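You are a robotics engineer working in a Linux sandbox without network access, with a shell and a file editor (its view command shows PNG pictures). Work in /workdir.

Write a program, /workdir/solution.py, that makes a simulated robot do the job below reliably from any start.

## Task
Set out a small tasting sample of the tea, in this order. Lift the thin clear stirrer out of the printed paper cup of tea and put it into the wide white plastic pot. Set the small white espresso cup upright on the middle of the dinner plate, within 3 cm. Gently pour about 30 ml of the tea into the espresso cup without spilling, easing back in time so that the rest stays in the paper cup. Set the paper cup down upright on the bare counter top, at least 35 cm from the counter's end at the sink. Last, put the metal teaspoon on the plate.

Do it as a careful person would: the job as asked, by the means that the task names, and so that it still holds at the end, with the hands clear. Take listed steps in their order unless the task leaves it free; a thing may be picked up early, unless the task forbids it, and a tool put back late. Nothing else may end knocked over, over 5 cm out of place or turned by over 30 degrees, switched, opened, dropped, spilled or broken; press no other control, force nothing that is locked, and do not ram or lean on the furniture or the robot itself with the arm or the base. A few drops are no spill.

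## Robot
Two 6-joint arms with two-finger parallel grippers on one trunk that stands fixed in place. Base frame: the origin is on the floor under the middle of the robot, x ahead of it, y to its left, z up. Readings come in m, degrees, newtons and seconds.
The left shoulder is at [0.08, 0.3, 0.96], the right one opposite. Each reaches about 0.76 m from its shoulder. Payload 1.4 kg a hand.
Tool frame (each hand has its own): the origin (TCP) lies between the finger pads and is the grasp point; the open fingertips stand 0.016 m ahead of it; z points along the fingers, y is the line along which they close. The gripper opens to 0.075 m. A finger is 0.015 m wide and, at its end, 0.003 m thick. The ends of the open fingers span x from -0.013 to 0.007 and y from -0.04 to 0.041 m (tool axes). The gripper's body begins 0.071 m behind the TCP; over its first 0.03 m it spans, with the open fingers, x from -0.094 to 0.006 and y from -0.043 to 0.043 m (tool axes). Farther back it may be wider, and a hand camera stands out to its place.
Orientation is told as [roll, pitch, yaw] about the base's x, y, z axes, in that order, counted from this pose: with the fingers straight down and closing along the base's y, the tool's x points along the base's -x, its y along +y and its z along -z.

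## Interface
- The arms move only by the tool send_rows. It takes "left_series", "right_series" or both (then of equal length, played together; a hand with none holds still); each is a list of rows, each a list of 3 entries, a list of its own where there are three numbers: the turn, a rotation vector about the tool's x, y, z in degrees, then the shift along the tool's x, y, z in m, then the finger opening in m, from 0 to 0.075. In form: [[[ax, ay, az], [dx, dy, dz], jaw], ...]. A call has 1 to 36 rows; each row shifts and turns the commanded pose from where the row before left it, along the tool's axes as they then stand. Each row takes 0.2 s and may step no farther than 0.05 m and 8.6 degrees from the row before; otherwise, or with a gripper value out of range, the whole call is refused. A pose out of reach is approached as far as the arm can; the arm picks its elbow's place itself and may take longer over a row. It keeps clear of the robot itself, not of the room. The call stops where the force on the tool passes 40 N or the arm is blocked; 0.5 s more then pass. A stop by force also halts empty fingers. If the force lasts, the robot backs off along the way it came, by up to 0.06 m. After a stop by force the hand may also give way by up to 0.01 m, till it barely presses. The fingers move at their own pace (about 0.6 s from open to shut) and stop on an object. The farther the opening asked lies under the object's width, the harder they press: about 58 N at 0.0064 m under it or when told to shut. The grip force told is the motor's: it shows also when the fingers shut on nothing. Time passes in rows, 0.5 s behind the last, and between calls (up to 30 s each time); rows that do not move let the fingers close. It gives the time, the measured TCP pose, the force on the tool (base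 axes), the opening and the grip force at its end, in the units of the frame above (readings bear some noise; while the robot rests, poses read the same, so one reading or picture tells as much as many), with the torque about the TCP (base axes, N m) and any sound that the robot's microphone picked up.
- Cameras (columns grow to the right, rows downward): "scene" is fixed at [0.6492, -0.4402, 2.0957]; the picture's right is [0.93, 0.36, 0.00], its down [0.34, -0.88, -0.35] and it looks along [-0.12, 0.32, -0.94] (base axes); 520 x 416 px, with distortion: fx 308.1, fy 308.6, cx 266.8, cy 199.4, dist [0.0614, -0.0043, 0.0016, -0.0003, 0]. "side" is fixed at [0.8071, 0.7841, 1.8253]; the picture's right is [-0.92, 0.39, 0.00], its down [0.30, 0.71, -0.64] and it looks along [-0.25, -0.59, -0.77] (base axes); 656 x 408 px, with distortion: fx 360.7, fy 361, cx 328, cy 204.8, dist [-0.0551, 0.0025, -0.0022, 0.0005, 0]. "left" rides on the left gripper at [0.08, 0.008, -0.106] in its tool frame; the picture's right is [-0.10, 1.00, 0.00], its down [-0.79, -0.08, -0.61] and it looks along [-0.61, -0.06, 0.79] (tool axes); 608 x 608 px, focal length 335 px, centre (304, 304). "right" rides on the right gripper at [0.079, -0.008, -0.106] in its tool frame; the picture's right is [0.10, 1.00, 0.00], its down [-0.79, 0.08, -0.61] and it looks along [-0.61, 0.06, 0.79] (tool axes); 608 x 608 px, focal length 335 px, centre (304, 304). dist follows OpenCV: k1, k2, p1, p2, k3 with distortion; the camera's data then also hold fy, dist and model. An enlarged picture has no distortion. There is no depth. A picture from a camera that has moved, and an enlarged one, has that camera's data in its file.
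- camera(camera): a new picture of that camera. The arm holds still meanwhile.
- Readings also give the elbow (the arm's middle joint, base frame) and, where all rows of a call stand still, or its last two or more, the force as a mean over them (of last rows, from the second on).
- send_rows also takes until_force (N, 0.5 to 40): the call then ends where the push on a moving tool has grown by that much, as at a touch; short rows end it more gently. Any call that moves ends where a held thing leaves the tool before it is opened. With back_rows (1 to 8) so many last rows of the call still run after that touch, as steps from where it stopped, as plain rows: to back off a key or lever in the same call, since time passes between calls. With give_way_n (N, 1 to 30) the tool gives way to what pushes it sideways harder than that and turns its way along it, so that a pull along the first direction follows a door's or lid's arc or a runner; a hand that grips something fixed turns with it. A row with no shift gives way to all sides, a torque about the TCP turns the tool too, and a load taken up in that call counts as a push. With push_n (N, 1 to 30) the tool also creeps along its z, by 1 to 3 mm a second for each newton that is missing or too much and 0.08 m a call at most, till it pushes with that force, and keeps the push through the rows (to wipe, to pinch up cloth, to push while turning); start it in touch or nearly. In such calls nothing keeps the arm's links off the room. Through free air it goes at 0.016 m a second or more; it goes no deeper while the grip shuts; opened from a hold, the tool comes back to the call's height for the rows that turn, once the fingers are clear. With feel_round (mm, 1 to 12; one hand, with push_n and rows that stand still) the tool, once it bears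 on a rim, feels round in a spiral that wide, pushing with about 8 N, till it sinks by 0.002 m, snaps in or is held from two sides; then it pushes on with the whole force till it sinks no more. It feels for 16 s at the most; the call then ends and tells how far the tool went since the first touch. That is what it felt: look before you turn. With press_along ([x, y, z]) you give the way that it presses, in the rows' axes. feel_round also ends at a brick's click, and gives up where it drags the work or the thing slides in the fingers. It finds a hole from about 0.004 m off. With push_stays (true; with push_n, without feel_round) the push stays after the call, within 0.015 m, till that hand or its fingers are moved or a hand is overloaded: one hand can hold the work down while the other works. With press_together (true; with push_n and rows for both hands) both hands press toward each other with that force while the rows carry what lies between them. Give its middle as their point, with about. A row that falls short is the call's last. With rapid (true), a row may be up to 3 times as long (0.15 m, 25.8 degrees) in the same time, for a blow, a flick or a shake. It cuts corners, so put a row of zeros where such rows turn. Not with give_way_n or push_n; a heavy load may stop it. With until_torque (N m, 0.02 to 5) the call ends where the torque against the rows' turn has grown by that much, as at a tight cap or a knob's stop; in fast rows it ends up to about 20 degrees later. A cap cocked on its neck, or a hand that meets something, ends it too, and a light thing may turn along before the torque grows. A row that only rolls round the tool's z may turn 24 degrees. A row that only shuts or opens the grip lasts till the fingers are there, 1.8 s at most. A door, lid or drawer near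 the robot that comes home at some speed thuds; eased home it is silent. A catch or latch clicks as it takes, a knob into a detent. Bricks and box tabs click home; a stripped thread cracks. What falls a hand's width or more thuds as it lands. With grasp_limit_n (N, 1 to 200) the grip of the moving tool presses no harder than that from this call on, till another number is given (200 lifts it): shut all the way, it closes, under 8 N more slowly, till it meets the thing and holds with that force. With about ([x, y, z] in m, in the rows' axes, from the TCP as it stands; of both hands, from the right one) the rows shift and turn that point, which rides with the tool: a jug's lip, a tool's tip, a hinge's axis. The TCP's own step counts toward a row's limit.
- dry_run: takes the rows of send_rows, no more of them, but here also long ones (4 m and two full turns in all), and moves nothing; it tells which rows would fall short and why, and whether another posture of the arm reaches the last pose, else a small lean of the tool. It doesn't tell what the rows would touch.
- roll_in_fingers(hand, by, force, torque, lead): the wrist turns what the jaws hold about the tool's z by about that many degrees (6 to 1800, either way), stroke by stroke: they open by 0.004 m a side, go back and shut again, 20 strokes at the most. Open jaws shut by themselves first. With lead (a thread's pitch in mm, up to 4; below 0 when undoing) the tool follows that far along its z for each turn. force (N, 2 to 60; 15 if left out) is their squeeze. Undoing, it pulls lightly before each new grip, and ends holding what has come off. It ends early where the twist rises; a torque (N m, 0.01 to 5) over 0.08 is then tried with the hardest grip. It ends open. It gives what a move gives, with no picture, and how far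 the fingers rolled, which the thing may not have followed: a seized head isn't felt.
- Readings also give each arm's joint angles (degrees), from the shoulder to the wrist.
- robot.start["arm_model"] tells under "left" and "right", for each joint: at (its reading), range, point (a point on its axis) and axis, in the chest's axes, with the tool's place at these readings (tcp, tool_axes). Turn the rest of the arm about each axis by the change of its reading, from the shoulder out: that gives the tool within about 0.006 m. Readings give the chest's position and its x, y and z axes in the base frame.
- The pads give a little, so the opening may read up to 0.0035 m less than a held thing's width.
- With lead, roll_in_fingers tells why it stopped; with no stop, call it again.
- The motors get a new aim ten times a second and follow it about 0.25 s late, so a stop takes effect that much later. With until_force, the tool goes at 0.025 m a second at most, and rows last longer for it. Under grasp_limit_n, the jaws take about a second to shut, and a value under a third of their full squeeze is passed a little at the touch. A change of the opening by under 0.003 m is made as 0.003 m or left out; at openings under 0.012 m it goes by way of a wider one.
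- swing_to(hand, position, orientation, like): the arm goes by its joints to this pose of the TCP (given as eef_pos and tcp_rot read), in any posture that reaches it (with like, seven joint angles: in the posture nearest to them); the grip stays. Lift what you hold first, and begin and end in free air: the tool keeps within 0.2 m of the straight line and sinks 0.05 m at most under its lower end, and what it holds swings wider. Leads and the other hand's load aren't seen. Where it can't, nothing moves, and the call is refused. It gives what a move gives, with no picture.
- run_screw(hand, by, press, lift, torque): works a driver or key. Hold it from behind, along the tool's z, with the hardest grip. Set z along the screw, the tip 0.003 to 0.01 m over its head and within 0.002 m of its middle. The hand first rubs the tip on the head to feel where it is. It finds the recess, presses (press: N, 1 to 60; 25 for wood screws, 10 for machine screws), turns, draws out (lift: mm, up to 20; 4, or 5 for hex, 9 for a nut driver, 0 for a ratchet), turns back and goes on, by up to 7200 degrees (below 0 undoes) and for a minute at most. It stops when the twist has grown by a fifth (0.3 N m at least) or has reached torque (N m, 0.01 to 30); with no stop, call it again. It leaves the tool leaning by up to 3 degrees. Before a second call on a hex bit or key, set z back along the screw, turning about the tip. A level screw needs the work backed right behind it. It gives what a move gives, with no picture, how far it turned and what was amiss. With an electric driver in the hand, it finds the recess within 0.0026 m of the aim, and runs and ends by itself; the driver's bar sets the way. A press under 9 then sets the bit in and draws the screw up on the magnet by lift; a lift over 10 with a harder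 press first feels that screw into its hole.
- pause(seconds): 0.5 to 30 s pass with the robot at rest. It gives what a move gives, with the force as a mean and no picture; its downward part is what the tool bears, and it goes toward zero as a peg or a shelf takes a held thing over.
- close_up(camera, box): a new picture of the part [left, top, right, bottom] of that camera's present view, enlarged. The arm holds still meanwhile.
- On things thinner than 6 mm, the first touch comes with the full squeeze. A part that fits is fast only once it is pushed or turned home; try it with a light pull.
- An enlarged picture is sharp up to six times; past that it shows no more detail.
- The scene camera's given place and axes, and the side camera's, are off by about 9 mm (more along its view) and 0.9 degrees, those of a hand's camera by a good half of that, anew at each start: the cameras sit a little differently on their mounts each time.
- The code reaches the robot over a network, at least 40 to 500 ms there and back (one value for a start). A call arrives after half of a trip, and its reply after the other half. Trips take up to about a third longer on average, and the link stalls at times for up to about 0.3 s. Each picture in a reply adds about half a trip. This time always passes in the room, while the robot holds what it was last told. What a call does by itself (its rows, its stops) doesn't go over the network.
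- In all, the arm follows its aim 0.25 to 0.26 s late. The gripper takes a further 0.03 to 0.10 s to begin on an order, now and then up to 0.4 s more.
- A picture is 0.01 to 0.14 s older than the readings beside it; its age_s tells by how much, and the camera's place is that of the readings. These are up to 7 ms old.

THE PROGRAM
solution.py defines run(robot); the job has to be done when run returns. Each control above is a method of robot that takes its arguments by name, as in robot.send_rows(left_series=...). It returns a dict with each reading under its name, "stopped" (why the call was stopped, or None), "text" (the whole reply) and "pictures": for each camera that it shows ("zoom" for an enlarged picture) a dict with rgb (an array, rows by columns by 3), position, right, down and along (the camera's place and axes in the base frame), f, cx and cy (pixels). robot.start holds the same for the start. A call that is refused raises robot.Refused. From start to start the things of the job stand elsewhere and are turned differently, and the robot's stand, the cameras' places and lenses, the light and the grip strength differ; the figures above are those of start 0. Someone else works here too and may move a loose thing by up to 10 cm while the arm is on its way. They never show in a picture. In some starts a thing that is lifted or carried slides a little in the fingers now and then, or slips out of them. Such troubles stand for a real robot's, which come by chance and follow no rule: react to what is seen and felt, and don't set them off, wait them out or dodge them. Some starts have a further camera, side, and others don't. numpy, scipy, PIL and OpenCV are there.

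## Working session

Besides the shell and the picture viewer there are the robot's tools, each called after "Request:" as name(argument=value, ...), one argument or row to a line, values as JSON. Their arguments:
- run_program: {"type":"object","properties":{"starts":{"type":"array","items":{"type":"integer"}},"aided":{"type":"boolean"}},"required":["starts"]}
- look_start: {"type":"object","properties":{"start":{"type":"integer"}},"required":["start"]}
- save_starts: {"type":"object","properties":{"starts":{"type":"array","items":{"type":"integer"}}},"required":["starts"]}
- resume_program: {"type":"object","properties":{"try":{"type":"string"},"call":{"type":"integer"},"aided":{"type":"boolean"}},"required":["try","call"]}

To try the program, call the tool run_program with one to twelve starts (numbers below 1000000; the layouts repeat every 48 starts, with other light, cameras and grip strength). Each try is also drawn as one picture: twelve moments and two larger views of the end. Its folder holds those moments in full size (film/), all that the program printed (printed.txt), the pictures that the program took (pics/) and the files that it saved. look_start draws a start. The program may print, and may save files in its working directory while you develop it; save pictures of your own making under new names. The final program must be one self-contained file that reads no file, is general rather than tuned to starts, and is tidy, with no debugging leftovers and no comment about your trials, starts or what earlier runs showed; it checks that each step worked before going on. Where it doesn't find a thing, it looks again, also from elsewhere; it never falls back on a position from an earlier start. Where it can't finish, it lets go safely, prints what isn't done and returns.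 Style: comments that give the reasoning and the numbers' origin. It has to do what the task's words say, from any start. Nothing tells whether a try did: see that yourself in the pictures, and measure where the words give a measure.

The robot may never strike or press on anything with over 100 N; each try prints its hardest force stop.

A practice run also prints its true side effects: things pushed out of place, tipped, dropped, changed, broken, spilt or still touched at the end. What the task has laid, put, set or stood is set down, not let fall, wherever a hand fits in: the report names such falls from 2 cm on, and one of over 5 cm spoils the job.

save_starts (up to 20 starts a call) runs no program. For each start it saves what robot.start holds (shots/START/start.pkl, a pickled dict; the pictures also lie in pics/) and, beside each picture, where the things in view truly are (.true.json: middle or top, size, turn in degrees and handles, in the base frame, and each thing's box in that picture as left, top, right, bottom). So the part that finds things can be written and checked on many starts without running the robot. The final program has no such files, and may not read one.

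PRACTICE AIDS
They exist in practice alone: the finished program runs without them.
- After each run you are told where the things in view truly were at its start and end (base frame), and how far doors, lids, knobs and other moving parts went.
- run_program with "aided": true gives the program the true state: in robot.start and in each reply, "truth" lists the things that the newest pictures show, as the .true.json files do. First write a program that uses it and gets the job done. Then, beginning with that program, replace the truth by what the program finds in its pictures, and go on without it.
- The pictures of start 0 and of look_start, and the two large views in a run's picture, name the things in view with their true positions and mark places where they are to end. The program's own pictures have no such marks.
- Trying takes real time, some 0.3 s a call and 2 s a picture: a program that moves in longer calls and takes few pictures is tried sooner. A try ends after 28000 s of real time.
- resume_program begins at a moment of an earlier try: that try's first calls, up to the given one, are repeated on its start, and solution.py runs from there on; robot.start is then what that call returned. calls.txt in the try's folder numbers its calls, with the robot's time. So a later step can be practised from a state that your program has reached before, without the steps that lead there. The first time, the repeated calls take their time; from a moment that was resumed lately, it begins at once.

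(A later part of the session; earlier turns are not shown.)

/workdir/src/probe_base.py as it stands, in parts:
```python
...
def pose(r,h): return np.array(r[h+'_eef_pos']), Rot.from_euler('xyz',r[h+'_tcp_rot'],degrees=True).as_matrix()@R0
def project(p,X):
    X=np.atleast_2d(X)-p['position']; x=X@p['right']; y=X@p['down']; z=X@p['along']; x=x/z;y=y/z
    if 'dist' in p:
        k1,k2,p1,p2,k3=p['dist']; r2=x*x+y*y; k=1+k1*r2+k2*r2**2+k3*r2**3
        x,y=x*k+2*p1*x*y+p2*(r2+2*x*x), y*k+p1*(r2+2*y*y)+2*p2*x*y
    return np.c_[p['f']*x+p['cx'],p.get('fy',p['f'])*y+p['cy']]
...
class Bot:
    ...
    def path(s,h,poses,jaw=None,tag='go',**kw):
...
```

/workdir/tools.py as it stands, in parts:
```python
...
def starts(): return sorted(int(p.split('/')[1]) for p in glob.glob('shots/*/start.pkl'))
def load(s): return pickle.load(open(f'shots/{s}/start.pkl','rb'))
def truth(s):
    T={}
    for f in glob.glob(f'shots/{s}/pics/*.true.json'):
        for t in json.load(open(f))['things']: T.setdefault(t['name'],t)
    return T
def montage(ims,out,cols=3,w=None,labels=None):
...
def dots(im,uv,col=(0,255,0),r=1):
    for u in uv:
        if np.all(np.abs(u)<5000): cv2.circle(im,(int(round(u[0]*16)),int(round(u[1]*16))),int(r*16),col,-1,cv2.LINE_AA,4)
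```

View /tmp/a.png

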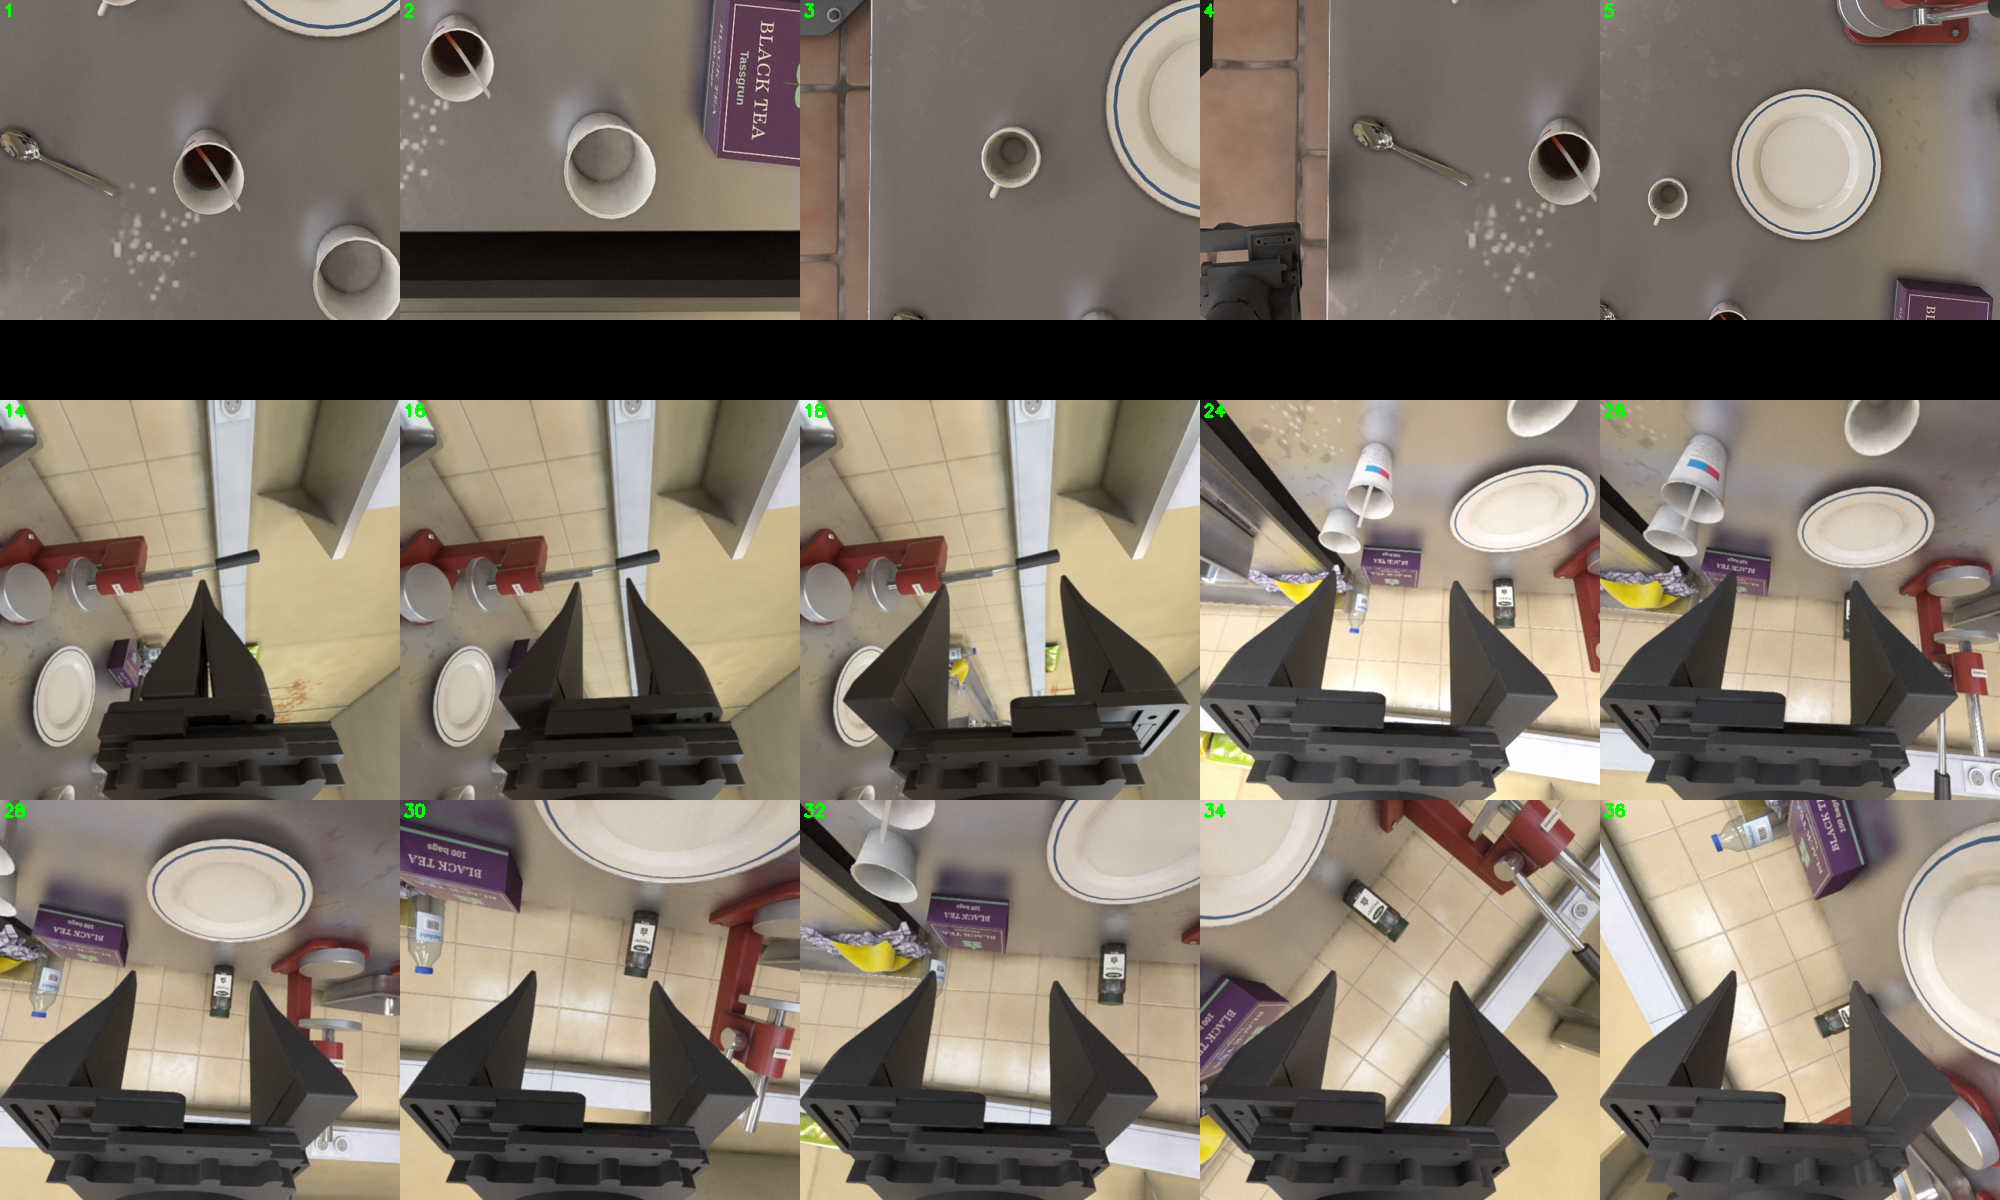

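View /tmp/c.png

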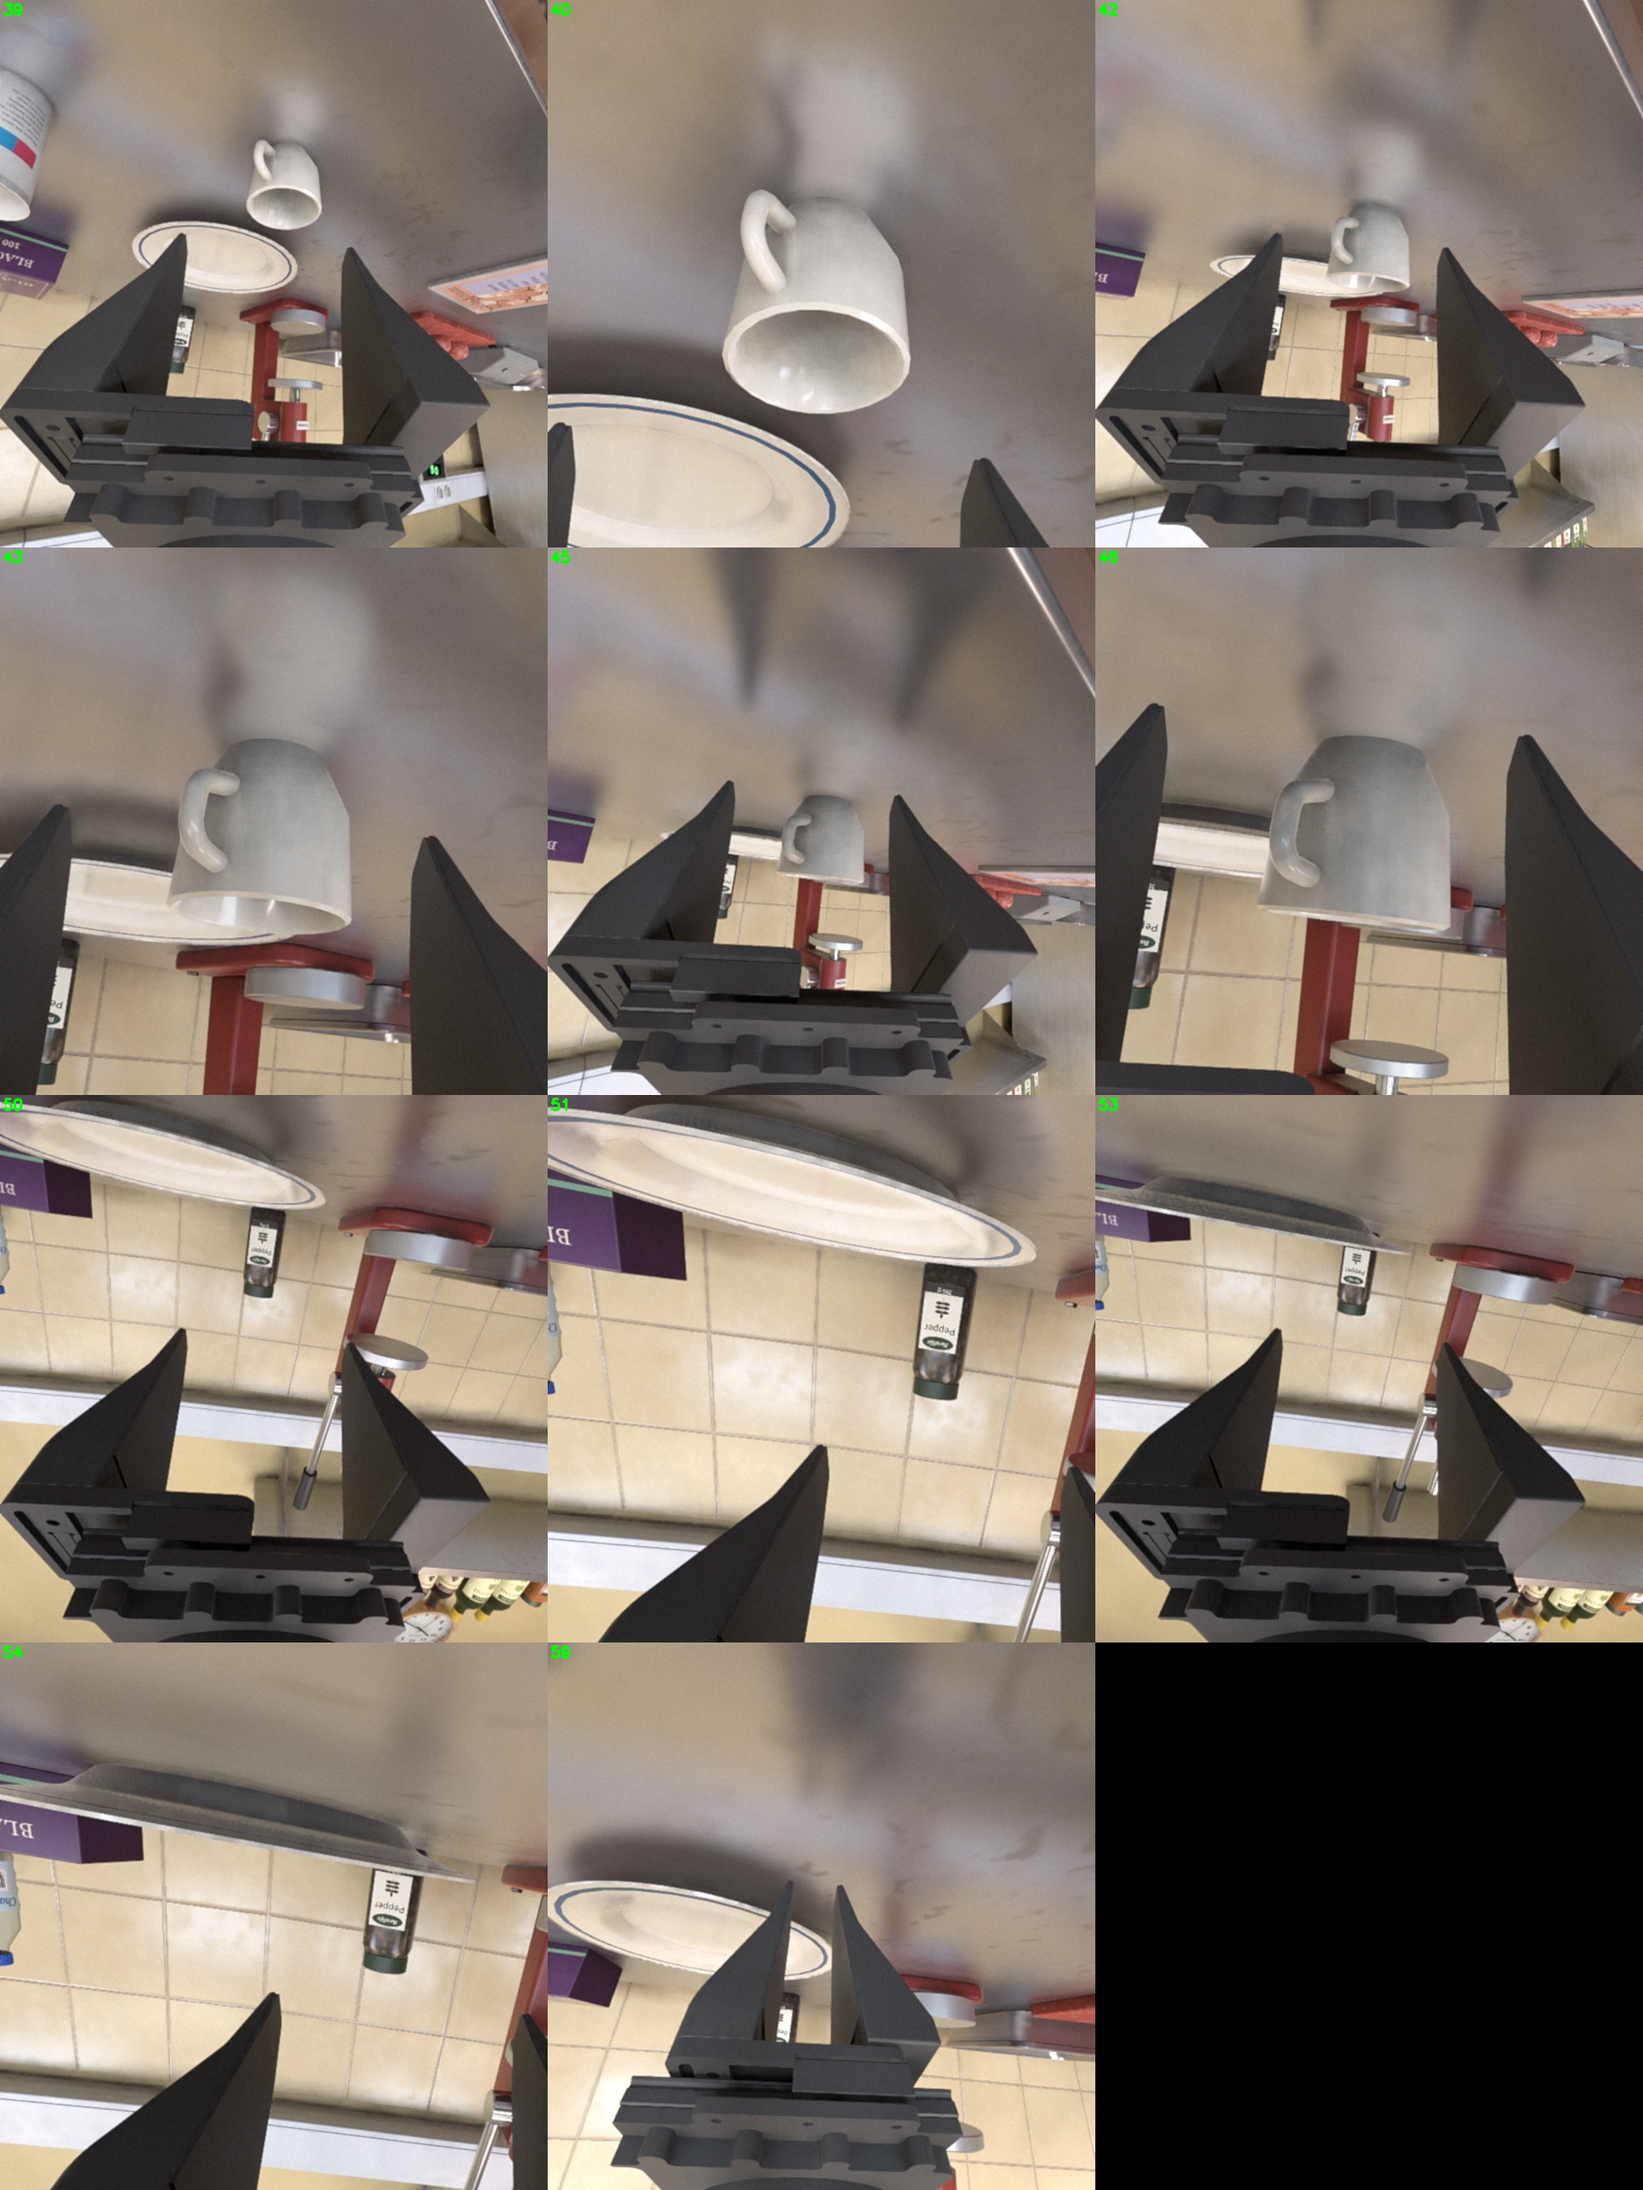

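```bash
cd /workdir
cat > src/a_vision.py <<'E'
import cv2
import numpy as np
from scipy.optimize import least_squares
from scipy.spatial.transform import Rotation

UP = np.array([0.0, 0.0, 1.0])
COUNTER = 0.85


def unit(v):
    return v / np.linalg.norm(v, axis=-1, keepdims=True)


def turn(rotvec):
    return Rotation.from_rotvec(rotvec).as_matrix()


class View:
    """A picture with its camera; `shift` corrects the camera's given place."""

    def __init__(self, pic, shift=0.0):
        self.rgb = pic["rgb"]
        self.eye = np.asarray(pic["position"], float) + shift
        self.axes = np.array([pic["right"], pic["down"], pic["along"]], float)
        self.focal = np.array([pic["f"], pic.get("fy", pic["f"])], float)
        self.centre = np.array([pic["cx"], pic["cy"]], float) - 0.5
        self.dist = pic.get("dist")
        self.size = np.array(self.rgb.shape[1::-1])
        lab = cv2.cvtColor(self.rgb.astype(np.float32) / 255, cv2.COLOR_RGB2Lab)
        self.lab = cv2.GaussianBlur(lab, (0, 0), 0.8)
        self.clear = np.ones(self.rgb.shape[:2], np.float32)

    def project(self, points):
        c = (points - self.eye) @ self.axes.T
        xy = c[..., :2] / np.maximum(c[..., 2:], 1e-3)
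        if self.dist is not None:
            k1, k2, p1, p2, k3 = self.dist
            x, y = np.clip(xy[..., 0], -2, 2), np.clip(xy[..., 1], -2, 2)
            r2 = x * x + y * y
            k = 1 + r2 * (k1 + r2 * (k2 + r2 * k3))
            xy = np.stack([x * k + 2 * p1 * x * y + p2 * (r2 + 2 * x * x),
                           y * k + 2 * p2 * x * y + p1 * (r2 + 2 * y * y)], -1)
        return xy * self.focal + self.centre

    def sample(self, image, px):
        flat = np.clip(px, -1e4, 1e4).reshape(-1, px.shape[-2], 2).astype(np.float32)
        out = cv2.remap(image, flat, None, cv2.INTER_LINEAR, borderValue=0)
        return out.reshape(px.shape[:-1] + image.shape[2:])


def circle(radius, height, count=72):
    a = (np.arange(count) + 0.5) * 2 * np.pi / count
    radial = np.c_[np.cos(a), np.sin(a), 0 * a]
    return radius * radial + height * UP, np.cross(UP, radial), radial


def vessel_outline(profile, wall, eye):
    """Points and tangents of a round vessel's outline, in its own frame, as seen from eye."""
    profile = np.asarray(profile)
    steps = np.diff(profile, axis=0)
    normals = np.vstack([[0, -1], unit(np.c_[steps[:, 1], -steps[:, 0]])])
    points, tangents = [], []
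    for k, (r, z) in enumerate(profile[:-1]):
        p, t, radial = circle(r, z, int(r / 0.0005))
        facing = [((n[0] * radial + n[1] * UP) * (eye - p)).sum(1) > 0 for n in normals[k:k + 2]]
        points.append(p[facing[0] != facing[1]])
        tangents.append(t[facing[0] != facing[1]])
        n = normals[k + 1]
        cos = (n[0] * r - n[1] * (eye[2] - z)) / (n[0] * np.hypot(*eye[:2]) + 1e-9)
        if abs(cos) < 1:
            for a in np.arctan2(eye[1], eye[0]) + np.array([1, -1]) * np.arccos(cos):
                out = np.array([np.cos(a), np.sin(a), 0])
                line = steps[k, 0] * out + steps[k, 1] * UP
                seen = np.linalg.norm(np.cross(line, unit(eye)))
                s = np.arange(0.0015, seen, 0.003)[:, None] / seen
                points.append(r * out + z * UP + s * line)
                tangents.append(unit(line) + 0 * s)
    r, z = profile[-1]
    p, t, radial = circle(r, z, int(r / 0.0005))
    near = ((normals[-1, 0] * radial + normals[-1, 1] * UP) * (eye - p)).sum(1) > 0
    if eye[2] > z:
        p[near] -= wall * radial[near]
    else:
        p, t = p[near], t[near]
    return np.vstack(points + [p]), np.vstack(tangents + [t])


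def pixel_normals(view, points, tangents):
    px = view.project(points)
    t = unit(view.project(points + 1e-4 * tangents) - px + 1e-12)
    return px, t[..., ::-1] * [1, -1]


def edge_strength(view, px, normal, reach):
    """Colour change per pixel across the outline, at offsets -reach..reach from each point."""
    s = np.arange(-reach - 1, reach + 2.0)
    grid = px[:, None] + s[:, None] * normal[:, None]
    along = 1.5 * normal[:, None, ::-1] * [1, -1]
    lab = sum(view.sample(view.lab, grid + k * along) for k in (-1, 0, 1)) / 3
    clear = np.minimum(view.sample(view.clear, grid + along), view.sample(view.clear, grid - along)) > 0.99
    clear = clear[:, 2:] & clear[:, :-2]
    return np.linalg.norm(lab[:, 2:] - lab[:, :-2], axis=-1) / 2 * clear, clear[:, reach]


def nearest_edges(view, px, normal, reach):
    """Offset and weight of the likeliest edge near each outline point, and whether the point is in sight."""
    g, seen = edge_strength(view, px, normal, reach + 1)
    left, mid, right = g[:, :-2], g[:, 1:-1], g[:, 2:]
    s = np.arange(-reach, reach + 1.0)
    worth = (mid > left) * (mid >= right) * (left > 0) * (right > 0) * mid ** 2 / (mid ** 2 + 1.0)
    best = np.argmax(worth * np.exp(-(s / reach) ** 2), axis=1)
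    i = np.arange(len(px)), best
    fine = 0.5 * (left[i] - right[i]) / np.minimum(left[i] - 2 * mid[i] + right[i], -1e-6)
    return s[best] + np.clip(fine, -0.5, 0.5), worth[i] * seen, seen


def fit(view, model, x0, spread, reaches=(6, 4, 3, 2, 2), start=None):
    """Moves the outline model(x) onto the picture's edges, x being within about `spread` of x0."""
    x = np.array(x0 if start is None else start, float)
    for reach in reaches:
        place = model(x)
        px, normal = pixel_normals(view, *place(x))
        offset, weight, seen = nearest_edges(view, px, normal, reach)
        steps = np.diag(spread) * 0.01
        jac = np.stack([((view.project(place(x + d)[0]) - px) * normal).sum(1) for d in steps], 1) / 0.01
        z0, z = (x - x0) / spread, np.zeros(len(x))
        for _ in range(6):
            w = 0.5 * weight / (1 + ((offset - jac @ z) / (0.35 * reach)) ** 2) ** 2
            info = (jac.T * w) @ jac + np.eye(len(x))
            z = np.linalg.solve(info, (jac.T * w) @ offset - z0)
        x = x + z * spread
    hit = weight * (np.abs(offset - jac @ z) < 1.2)
    return x, hit.sum() / max(seen.sum(), 1), seen.mean()
E
cat > /tmp/t1.py <<'E'
import sys; sys.path.insert(0,'/workdir')
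exec(open('/workdir/src/a_vision.py').read())
from tools import *
PAPER=[(.0245,0),(.0345,.088)]; POT=[(.038,0),(.045,.061)]; ESP=[(.019,0),(.029,.02),(.031,.055)]
def plate(eye):
    a=[circle(r,z,n)[:2] for r,z,n in [(.1197,.0235,120),(.1125,.0228,80),(.1085,.0222,80)]]
    return np.vstack([p for p,t in a]),np.vstack([t for p,t in a])
OUT={'paper cup':lambda e:vessel_outline(PAPER,.001,e),'deli pot':lambda e:vessel_outline(POT,.001,e),'espresso cup':lambda e:vessel_outline(ESP,.003,e),'dinner plate':plate}
T=truth(1)
def where(n):
    t=T[n]; c=np.array(t['centre']); c[2]=.85
    if n=='espresso cup': a=np.radians(t['yaw']); c[:2]-=.01*np.array([np.cos(a),np.sin(a)])
    return c
def world(view,names):
    def model(x0):
        R=turn(x0[3:]); e=R.T@(view.eye-x0[:3]-view.eye)+view.eye
        P=[];Tn=[]
        for n in names:
            p,t=OUT[n](e-where(n)); P.append(p+where(n)); Tn.append(t)
        P=np.vstack(P);Tn=np.vstack(Tn)
        return lambda x:((P-view.eye)@turn(x[3:]).T+view.eye+x[:3],Tn@turn(x[3:]).T)
    return model
def search(view,model,R=45):
    px,nm=pixel_normals(view,*model(np.zeros(6))(np.zeros(6)))
    ok=(px>0).all(1)&(px<view.size).all(1); px=px[ok];nm=nm[ok]
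    L=cv2.GaussianBlur(view.lab,(0,0),1.5); gx=cv2.Sobel(L,-1,1,0)/8; gy=cv2.Sobel(L,-1,0,1)/8
    best=(0,)
    for roll in np.radians(np.arange(-4,4.1,1)):
        c,s=np.cos(roll),np.sin(roll); q=(px-view.centre)@np.array([[c,s],[-s,c]])+view.centre
        D=np.stack(np.meshgrid(np.arange(-R,R+1,2),np.arange(-R,R+1,2)),-1).reshape(-1,1,2)
        X=view.sample(gx,q+D);Y=view.sample(gy,q+D)
        a=np.linalg.norm(X*nm[:,:1]+Y*nm[:,1:],axis=-1); b=np.linalg.norm(X*nm[:,1:]-Y*nm[:,:1],axis=-1)
        sc=((a-b)/(a+b+1)).mean(1); k=sc.argmax()
        if sc[k]>best[0]: best=(sc[k],D[k,0],roll)
    d=best[1]/view.focal; w=view.axes.T@np.array([-d[1],d[0],best[2]])
    return np.r_[0,0,0,w]
if __name__=='__main__':
  for run in ['006_start1','006_start49']:
    L=pickle.load(open(f'runs/{run}/log.pkl','rb')); ims=[];lab=[]
    for k,(tag,r,last) in enumerate(L):
        if tag=='cam' and 'right' in r['pictures'] and k<50:
            v=View(r['pictures']['right']); m=world(v,list(OUT))
            x,sc,seen=fit(v,m,np.zeros(6),np.array([.015]*3+[.06]*3),(12,10,8,6,4,3,2,2),search(v,m))
            P,R=pose(last,'right'); Rw=turn(x[3:])
            true=Rw.T@(P-v.eye-x[:3])+v.eye
            print(k,np.round(last['right_joint angles']),'tcp true-read mm',((true-P)*1000).round(1),'rot',np.degrees(-x[3:]).round(1),'tool',(R.T@np.degrees(-x[3:])).round(1),round(sc,2))
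            im=v.rgb[:,:,::-1].copy(); dots(im,v.project(m(x)(x)[0]),r=.8); ims.append(im[:330]);lab.append(k)
  montage(ims[:9],'/tmp/a.png',3,None,lab)
E
python3 /tmp/t1.py
```

```text
24 [-19.   8.   0.  67.  70.  88.  -3.] tcp true-read mm [ 9.2 -2.  -0.7] rot [-0.7  0.8  3.1] tool [-1.1  0.6 -3. ] 0.8
26 [-9.  7.  0. 78. 60. 88. -4.] tcp true-read mm [9.9 0.4 0.1] rot [-1.1  0.5  3.1] tool [-0.9  0.4 -3.2] 0.76
28 [ 0.  7.  0. 90. 38. 90. -0.] tcp true-read mm [4.2 9.3 2.8] rot [-1.7 -0.2 -0. ] tool [ 1.3 -0.2 -1.2] 0.54
30 [ 0. 18.  0. 93.  9. 90.  0.] tcp true-read mm [ 0.2  0.1 11.7] rot [-1.4  1.2 -0. ] tool [ 0.7  1.2 -1.2] 0.58
32 [-11.  25.   0.  56.  54.  93.   3.] tcp true-read mm [10.4  1.   1.8] rot [-1.5  1.1  2.8] tool [-0.8  0.7 -3.2] 0.72
34 [-15.  24.   0.  90.  -1.  47.  48.] tcp true-read mm [ 3.7 -9.9 12.8] rot [-1.3 -1.2 -1.5] tool [ 0.5 -1.9 -1.3] 0.46
36 [ 15.  24.   0.  89.   1. 133. -47.] tcp true-read mm [12.5  7.2  3.3] rot [-3.3  3.7  0.6] tool [-0.9  1.4 -4.7] 0.66
39 [-16.   0.   0. 100.  57.  69. -42.] tcp true-read mm [ 3.2  8.  -0.5] rot [-0.3 -0.9  2.9] tool [-0.8 -0.6 -2.8] 0.57
42 [-20.  -2.   0. 125.  29.  61. -42.] tcp true-read mm [ 4.9 10.1 -0.4] rot [-1.5 -1.5  3.4] tool [-0.6 -0.6 -3.9] 0.55
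45 [-20.   1.   0. 132.  19.  60. -42.] tcp true-read mm [ -2.2 -10.9  -6.5] rot [-3.   0.8 -4.7] tool [4.7 2.3 2.2] 0.37
24 [-19.   7.   0.  67.  70.  88.  -3.] tcp true-read mm [-1.8 -1.5 -5.1] rot [-1.1  0.9  3.1] tool [-0.8  0.5 -3.3] 0.78
26 [-9.  7.  0. 78. 60. 88. -3.] tcp true-read mm [-1.4 -1.3 -2.7] rot [-1.5  0.5  3.1] tool [-0.5  0.4 -3.4] 0.73
28 [-0.  7.  0. 90. 38. 89. -0.] tcp true-read mm [-0.5 -0.1 -2.7] rot [-2.8  0.6  3.2] tool [-0.2  0.6 -4.2] 0.66
30 [ 0. 18.  0. 92.  9. 90. -0.] tcp true-read mm [7.5 4.3 2.1] rot [-3.6  2.9  0.2] tool [ 1.6  2.9 -3.3] 0.74
32 [-10.  24.   0.  57.  54.  93.   3.] tcp true-read mm [-0.   1.2 -3.5] rot [-1.9  1.2  2.6] tool [-0.4  0.7 -3.4] 0.72
34 [-15.  24.   0.  90.  -1.  47.  48.] tcp true-read mm [ 3.7 -6.8  4. ] rot [-0.2  0.1 -1. ] tool [ 0.6 -0.8  0.1] 0.6
36 [ 15.  24.   0.  90.   0. 133. -47.] tcp true-read mm [1.1 1.  1.2] rot [-3.9  3.5  0.2] tool [-0.3  1.7 -5. ] 0.68
39 [-16.   1.   0. 100.  57.  69. -41.] tcp true-read mm [-2.6  1.4 -2.7] rot [-1.7 -0.6  4. ] tool [-0.4  0.4 -4.3] 0.69
42 [-20.  -2.   0. 125.  29.  60. -43.] tcp true-read mm [-1.5  4.3 -3. ] rot [-3.3 -0.8  3.2] tool [ 0.5  0.9 -4.5] 0.51
45 [-20.   1.   0. 131.  19.  60. -43.] tcp true-read mm [-2.7  1.1 -2.4] rot [-3.  -0.9  3.3] tool [ 0.2  0.7 -4.5] 0.39
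```

View /tmp/a.png

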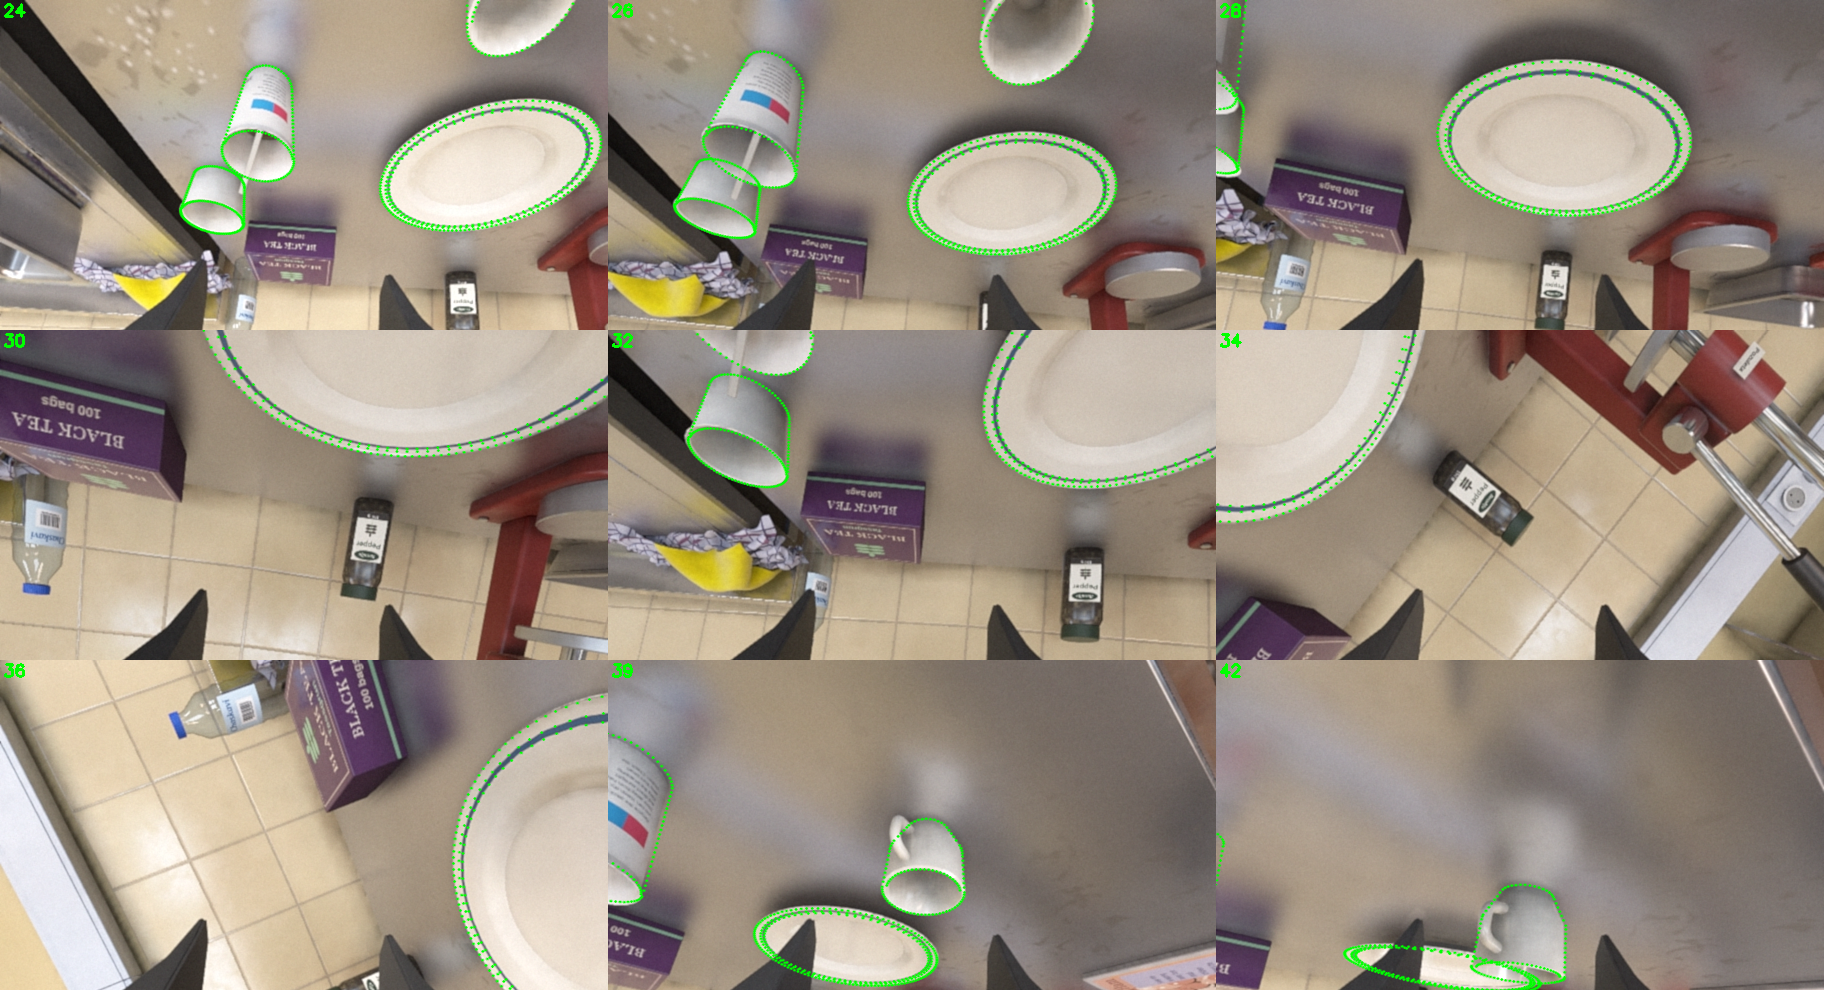

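```bash
cd /workdir; python3 -c "
from tools import *
ims=[]
for h in ('left','right'):
    A=np.mean([load(s)['pictures'][h]['rgb'][:,:,::-1] for s in starts()],0).astype(np.uint8); ims.append(A[200:470,60:560])
L=pickle.load(open('runs/006_start49/log.pkl','rb'))
for k in (18,28):
    p=list(L[k][1]['pictures'].values())[0]; im=(255*(p['rgb'][:,:,::-1]/255.)**.6).astype(np.uint8)
    ims.append(im[200:470,60:560])
montage(ims,'/tmp/a.png',2,900)
def tips(rgb,h):
    g=cv2.GaussianBlur(rgb.mean(2).astype(np.float32),(0,0),.6)
    out=[]
    for u in ((160,280),(340,470)):
        sub=g[230:330,u[0]:u[1]]; m=sub<90
        v=np.argmax(m.sum(1)>2); out.append((u[0]+np.nonzero(m[v+1])[0].mean(),230+v))
    return np.array(out)
for run in ['006_start1','006_start49']:
    L=pickle.load(open(f'runs/{run}/log.pkl','rb'))
    for k in (14,16,18,28): 
        p=list(L[k][1]['pictures'].values())[0]
        try: print(k,tips(p['rgb'],0).round(1).tolist(),p['f'])
        except: pass
print([load(s)['pictures']['right']['f'] for s in starts()][:20])
for s in starts()[:8]:
    d=load(s)
    for h in ('left','right'):
        P,R=pose(d,h);p=d['pictures'][h]; print(s,h,(R.T@(p['position']-P)).round(4),(R.T@p['along']).round(3),p['rgb'].shape,d[h+'_gripper_width'],end=' | ')
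    print()
" 2>/dev/null
```

```text
14 [[185.5, 230.0], [375.0, 230.0]] 335.3
16 [[185.5, 230.0], [375.0, 230.0]] 335.3
18 [[190.5, 230.0], [375.0, 230.0]] 335.3
28 [[178.2, 230.0], [445.5, 230.0]] 335.3
14 [[186.5, 230.0], [382.0, 230.0]] 335.3
16 [[186.5, 230.0], [382.0, 230.0]] 335.3
18 [[186.0, 230.0], [382.0, 230.0]] 335.3
28 [[187.0, 230.0], [451.0, 230.0]] 335.3
[335.3, 335.3, 335.3, 335.3, 335.3, 335.3, 335.3, 335.3, 335.3, 335.3, 335.3, 335.3, 335.3, 335.3, 335.3, 335.3, 335.3, 335.3, 335.3, 335.3]
0 left [ 0.0796  0.007  -0.1061] [-0.61  -0.059  0.791] (608, 608, 3) 0.075 | 0 right [ 0.0798 -0.0073 -0.1076] [-0.609  0.061  0.791] (608, 608, 3) 0.075 | 
1 left [ 0.0804  0.0073 -0.1064] [-0.609 -0.06   0.791] (608, 608, 3) 0.0749 | 1 right [ 0.0798 -0.0074 -0.1071] [-0.61  0.06  0.79] (608, 608, 3) 0.0749 | 
3 left [ 0.0797  0.0085 -0.106 ] [-0.609 -0.06   0.791] (608, 608, 3) 0.075 | 3 right [ 0.079  -0.0084 -0.1077] [-0.609  0.06   0.791] (608, 608, 3) 0.075 | 
4 left [ 0.0803  0.0071 -0.1063] [-0.609 -0.059  0.791] (608, 608, 3) 0.075 | 4 right [ 0.0784 -0.0072 -0.1064] [-0.609  0.06   0.791] (608, 608, 3) 0.075 | 
5 left [ 0.0803  0.0071 -0.1062] [-0.608 -0.059  0.792] (608, 608, 3) 0.0751 | 5 right [ 0.0785 -0.0072 -0.1063] [-0.608  0.061  0.792] (608, 608, 3) 0.0751 | 
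6 left [ 0.0795  0.0084 -0.1062] [-0.61  -0.062  0.79 ] (608, 608, 3) 0.0751 | 6 right [ 0.0794 -0.0083 -0.1071] [-0.61   0.058  0.791] (608, 608, 3) 0.0751 | 
7 left [ 0.0797  0.0086 -0.106 ] [-0.609 -0.059  0.791] (608, 608, 3) 0.075 | 7 right [ 0.0791 -0.0085 -0.1073] [-0.609  0.061  0.791] (608, 608, 3) 0.075 | 
8 left [ 0.0794  0.0071 -0.106 ] [-0.606 -0.061  0.793] (608, 608, 3) 0.0749 | 8 right [ 0.0797 -0.0071 -0.1077] [-0.606  0.058  0.793] (608, 608, 3) 0.0749 | 
```

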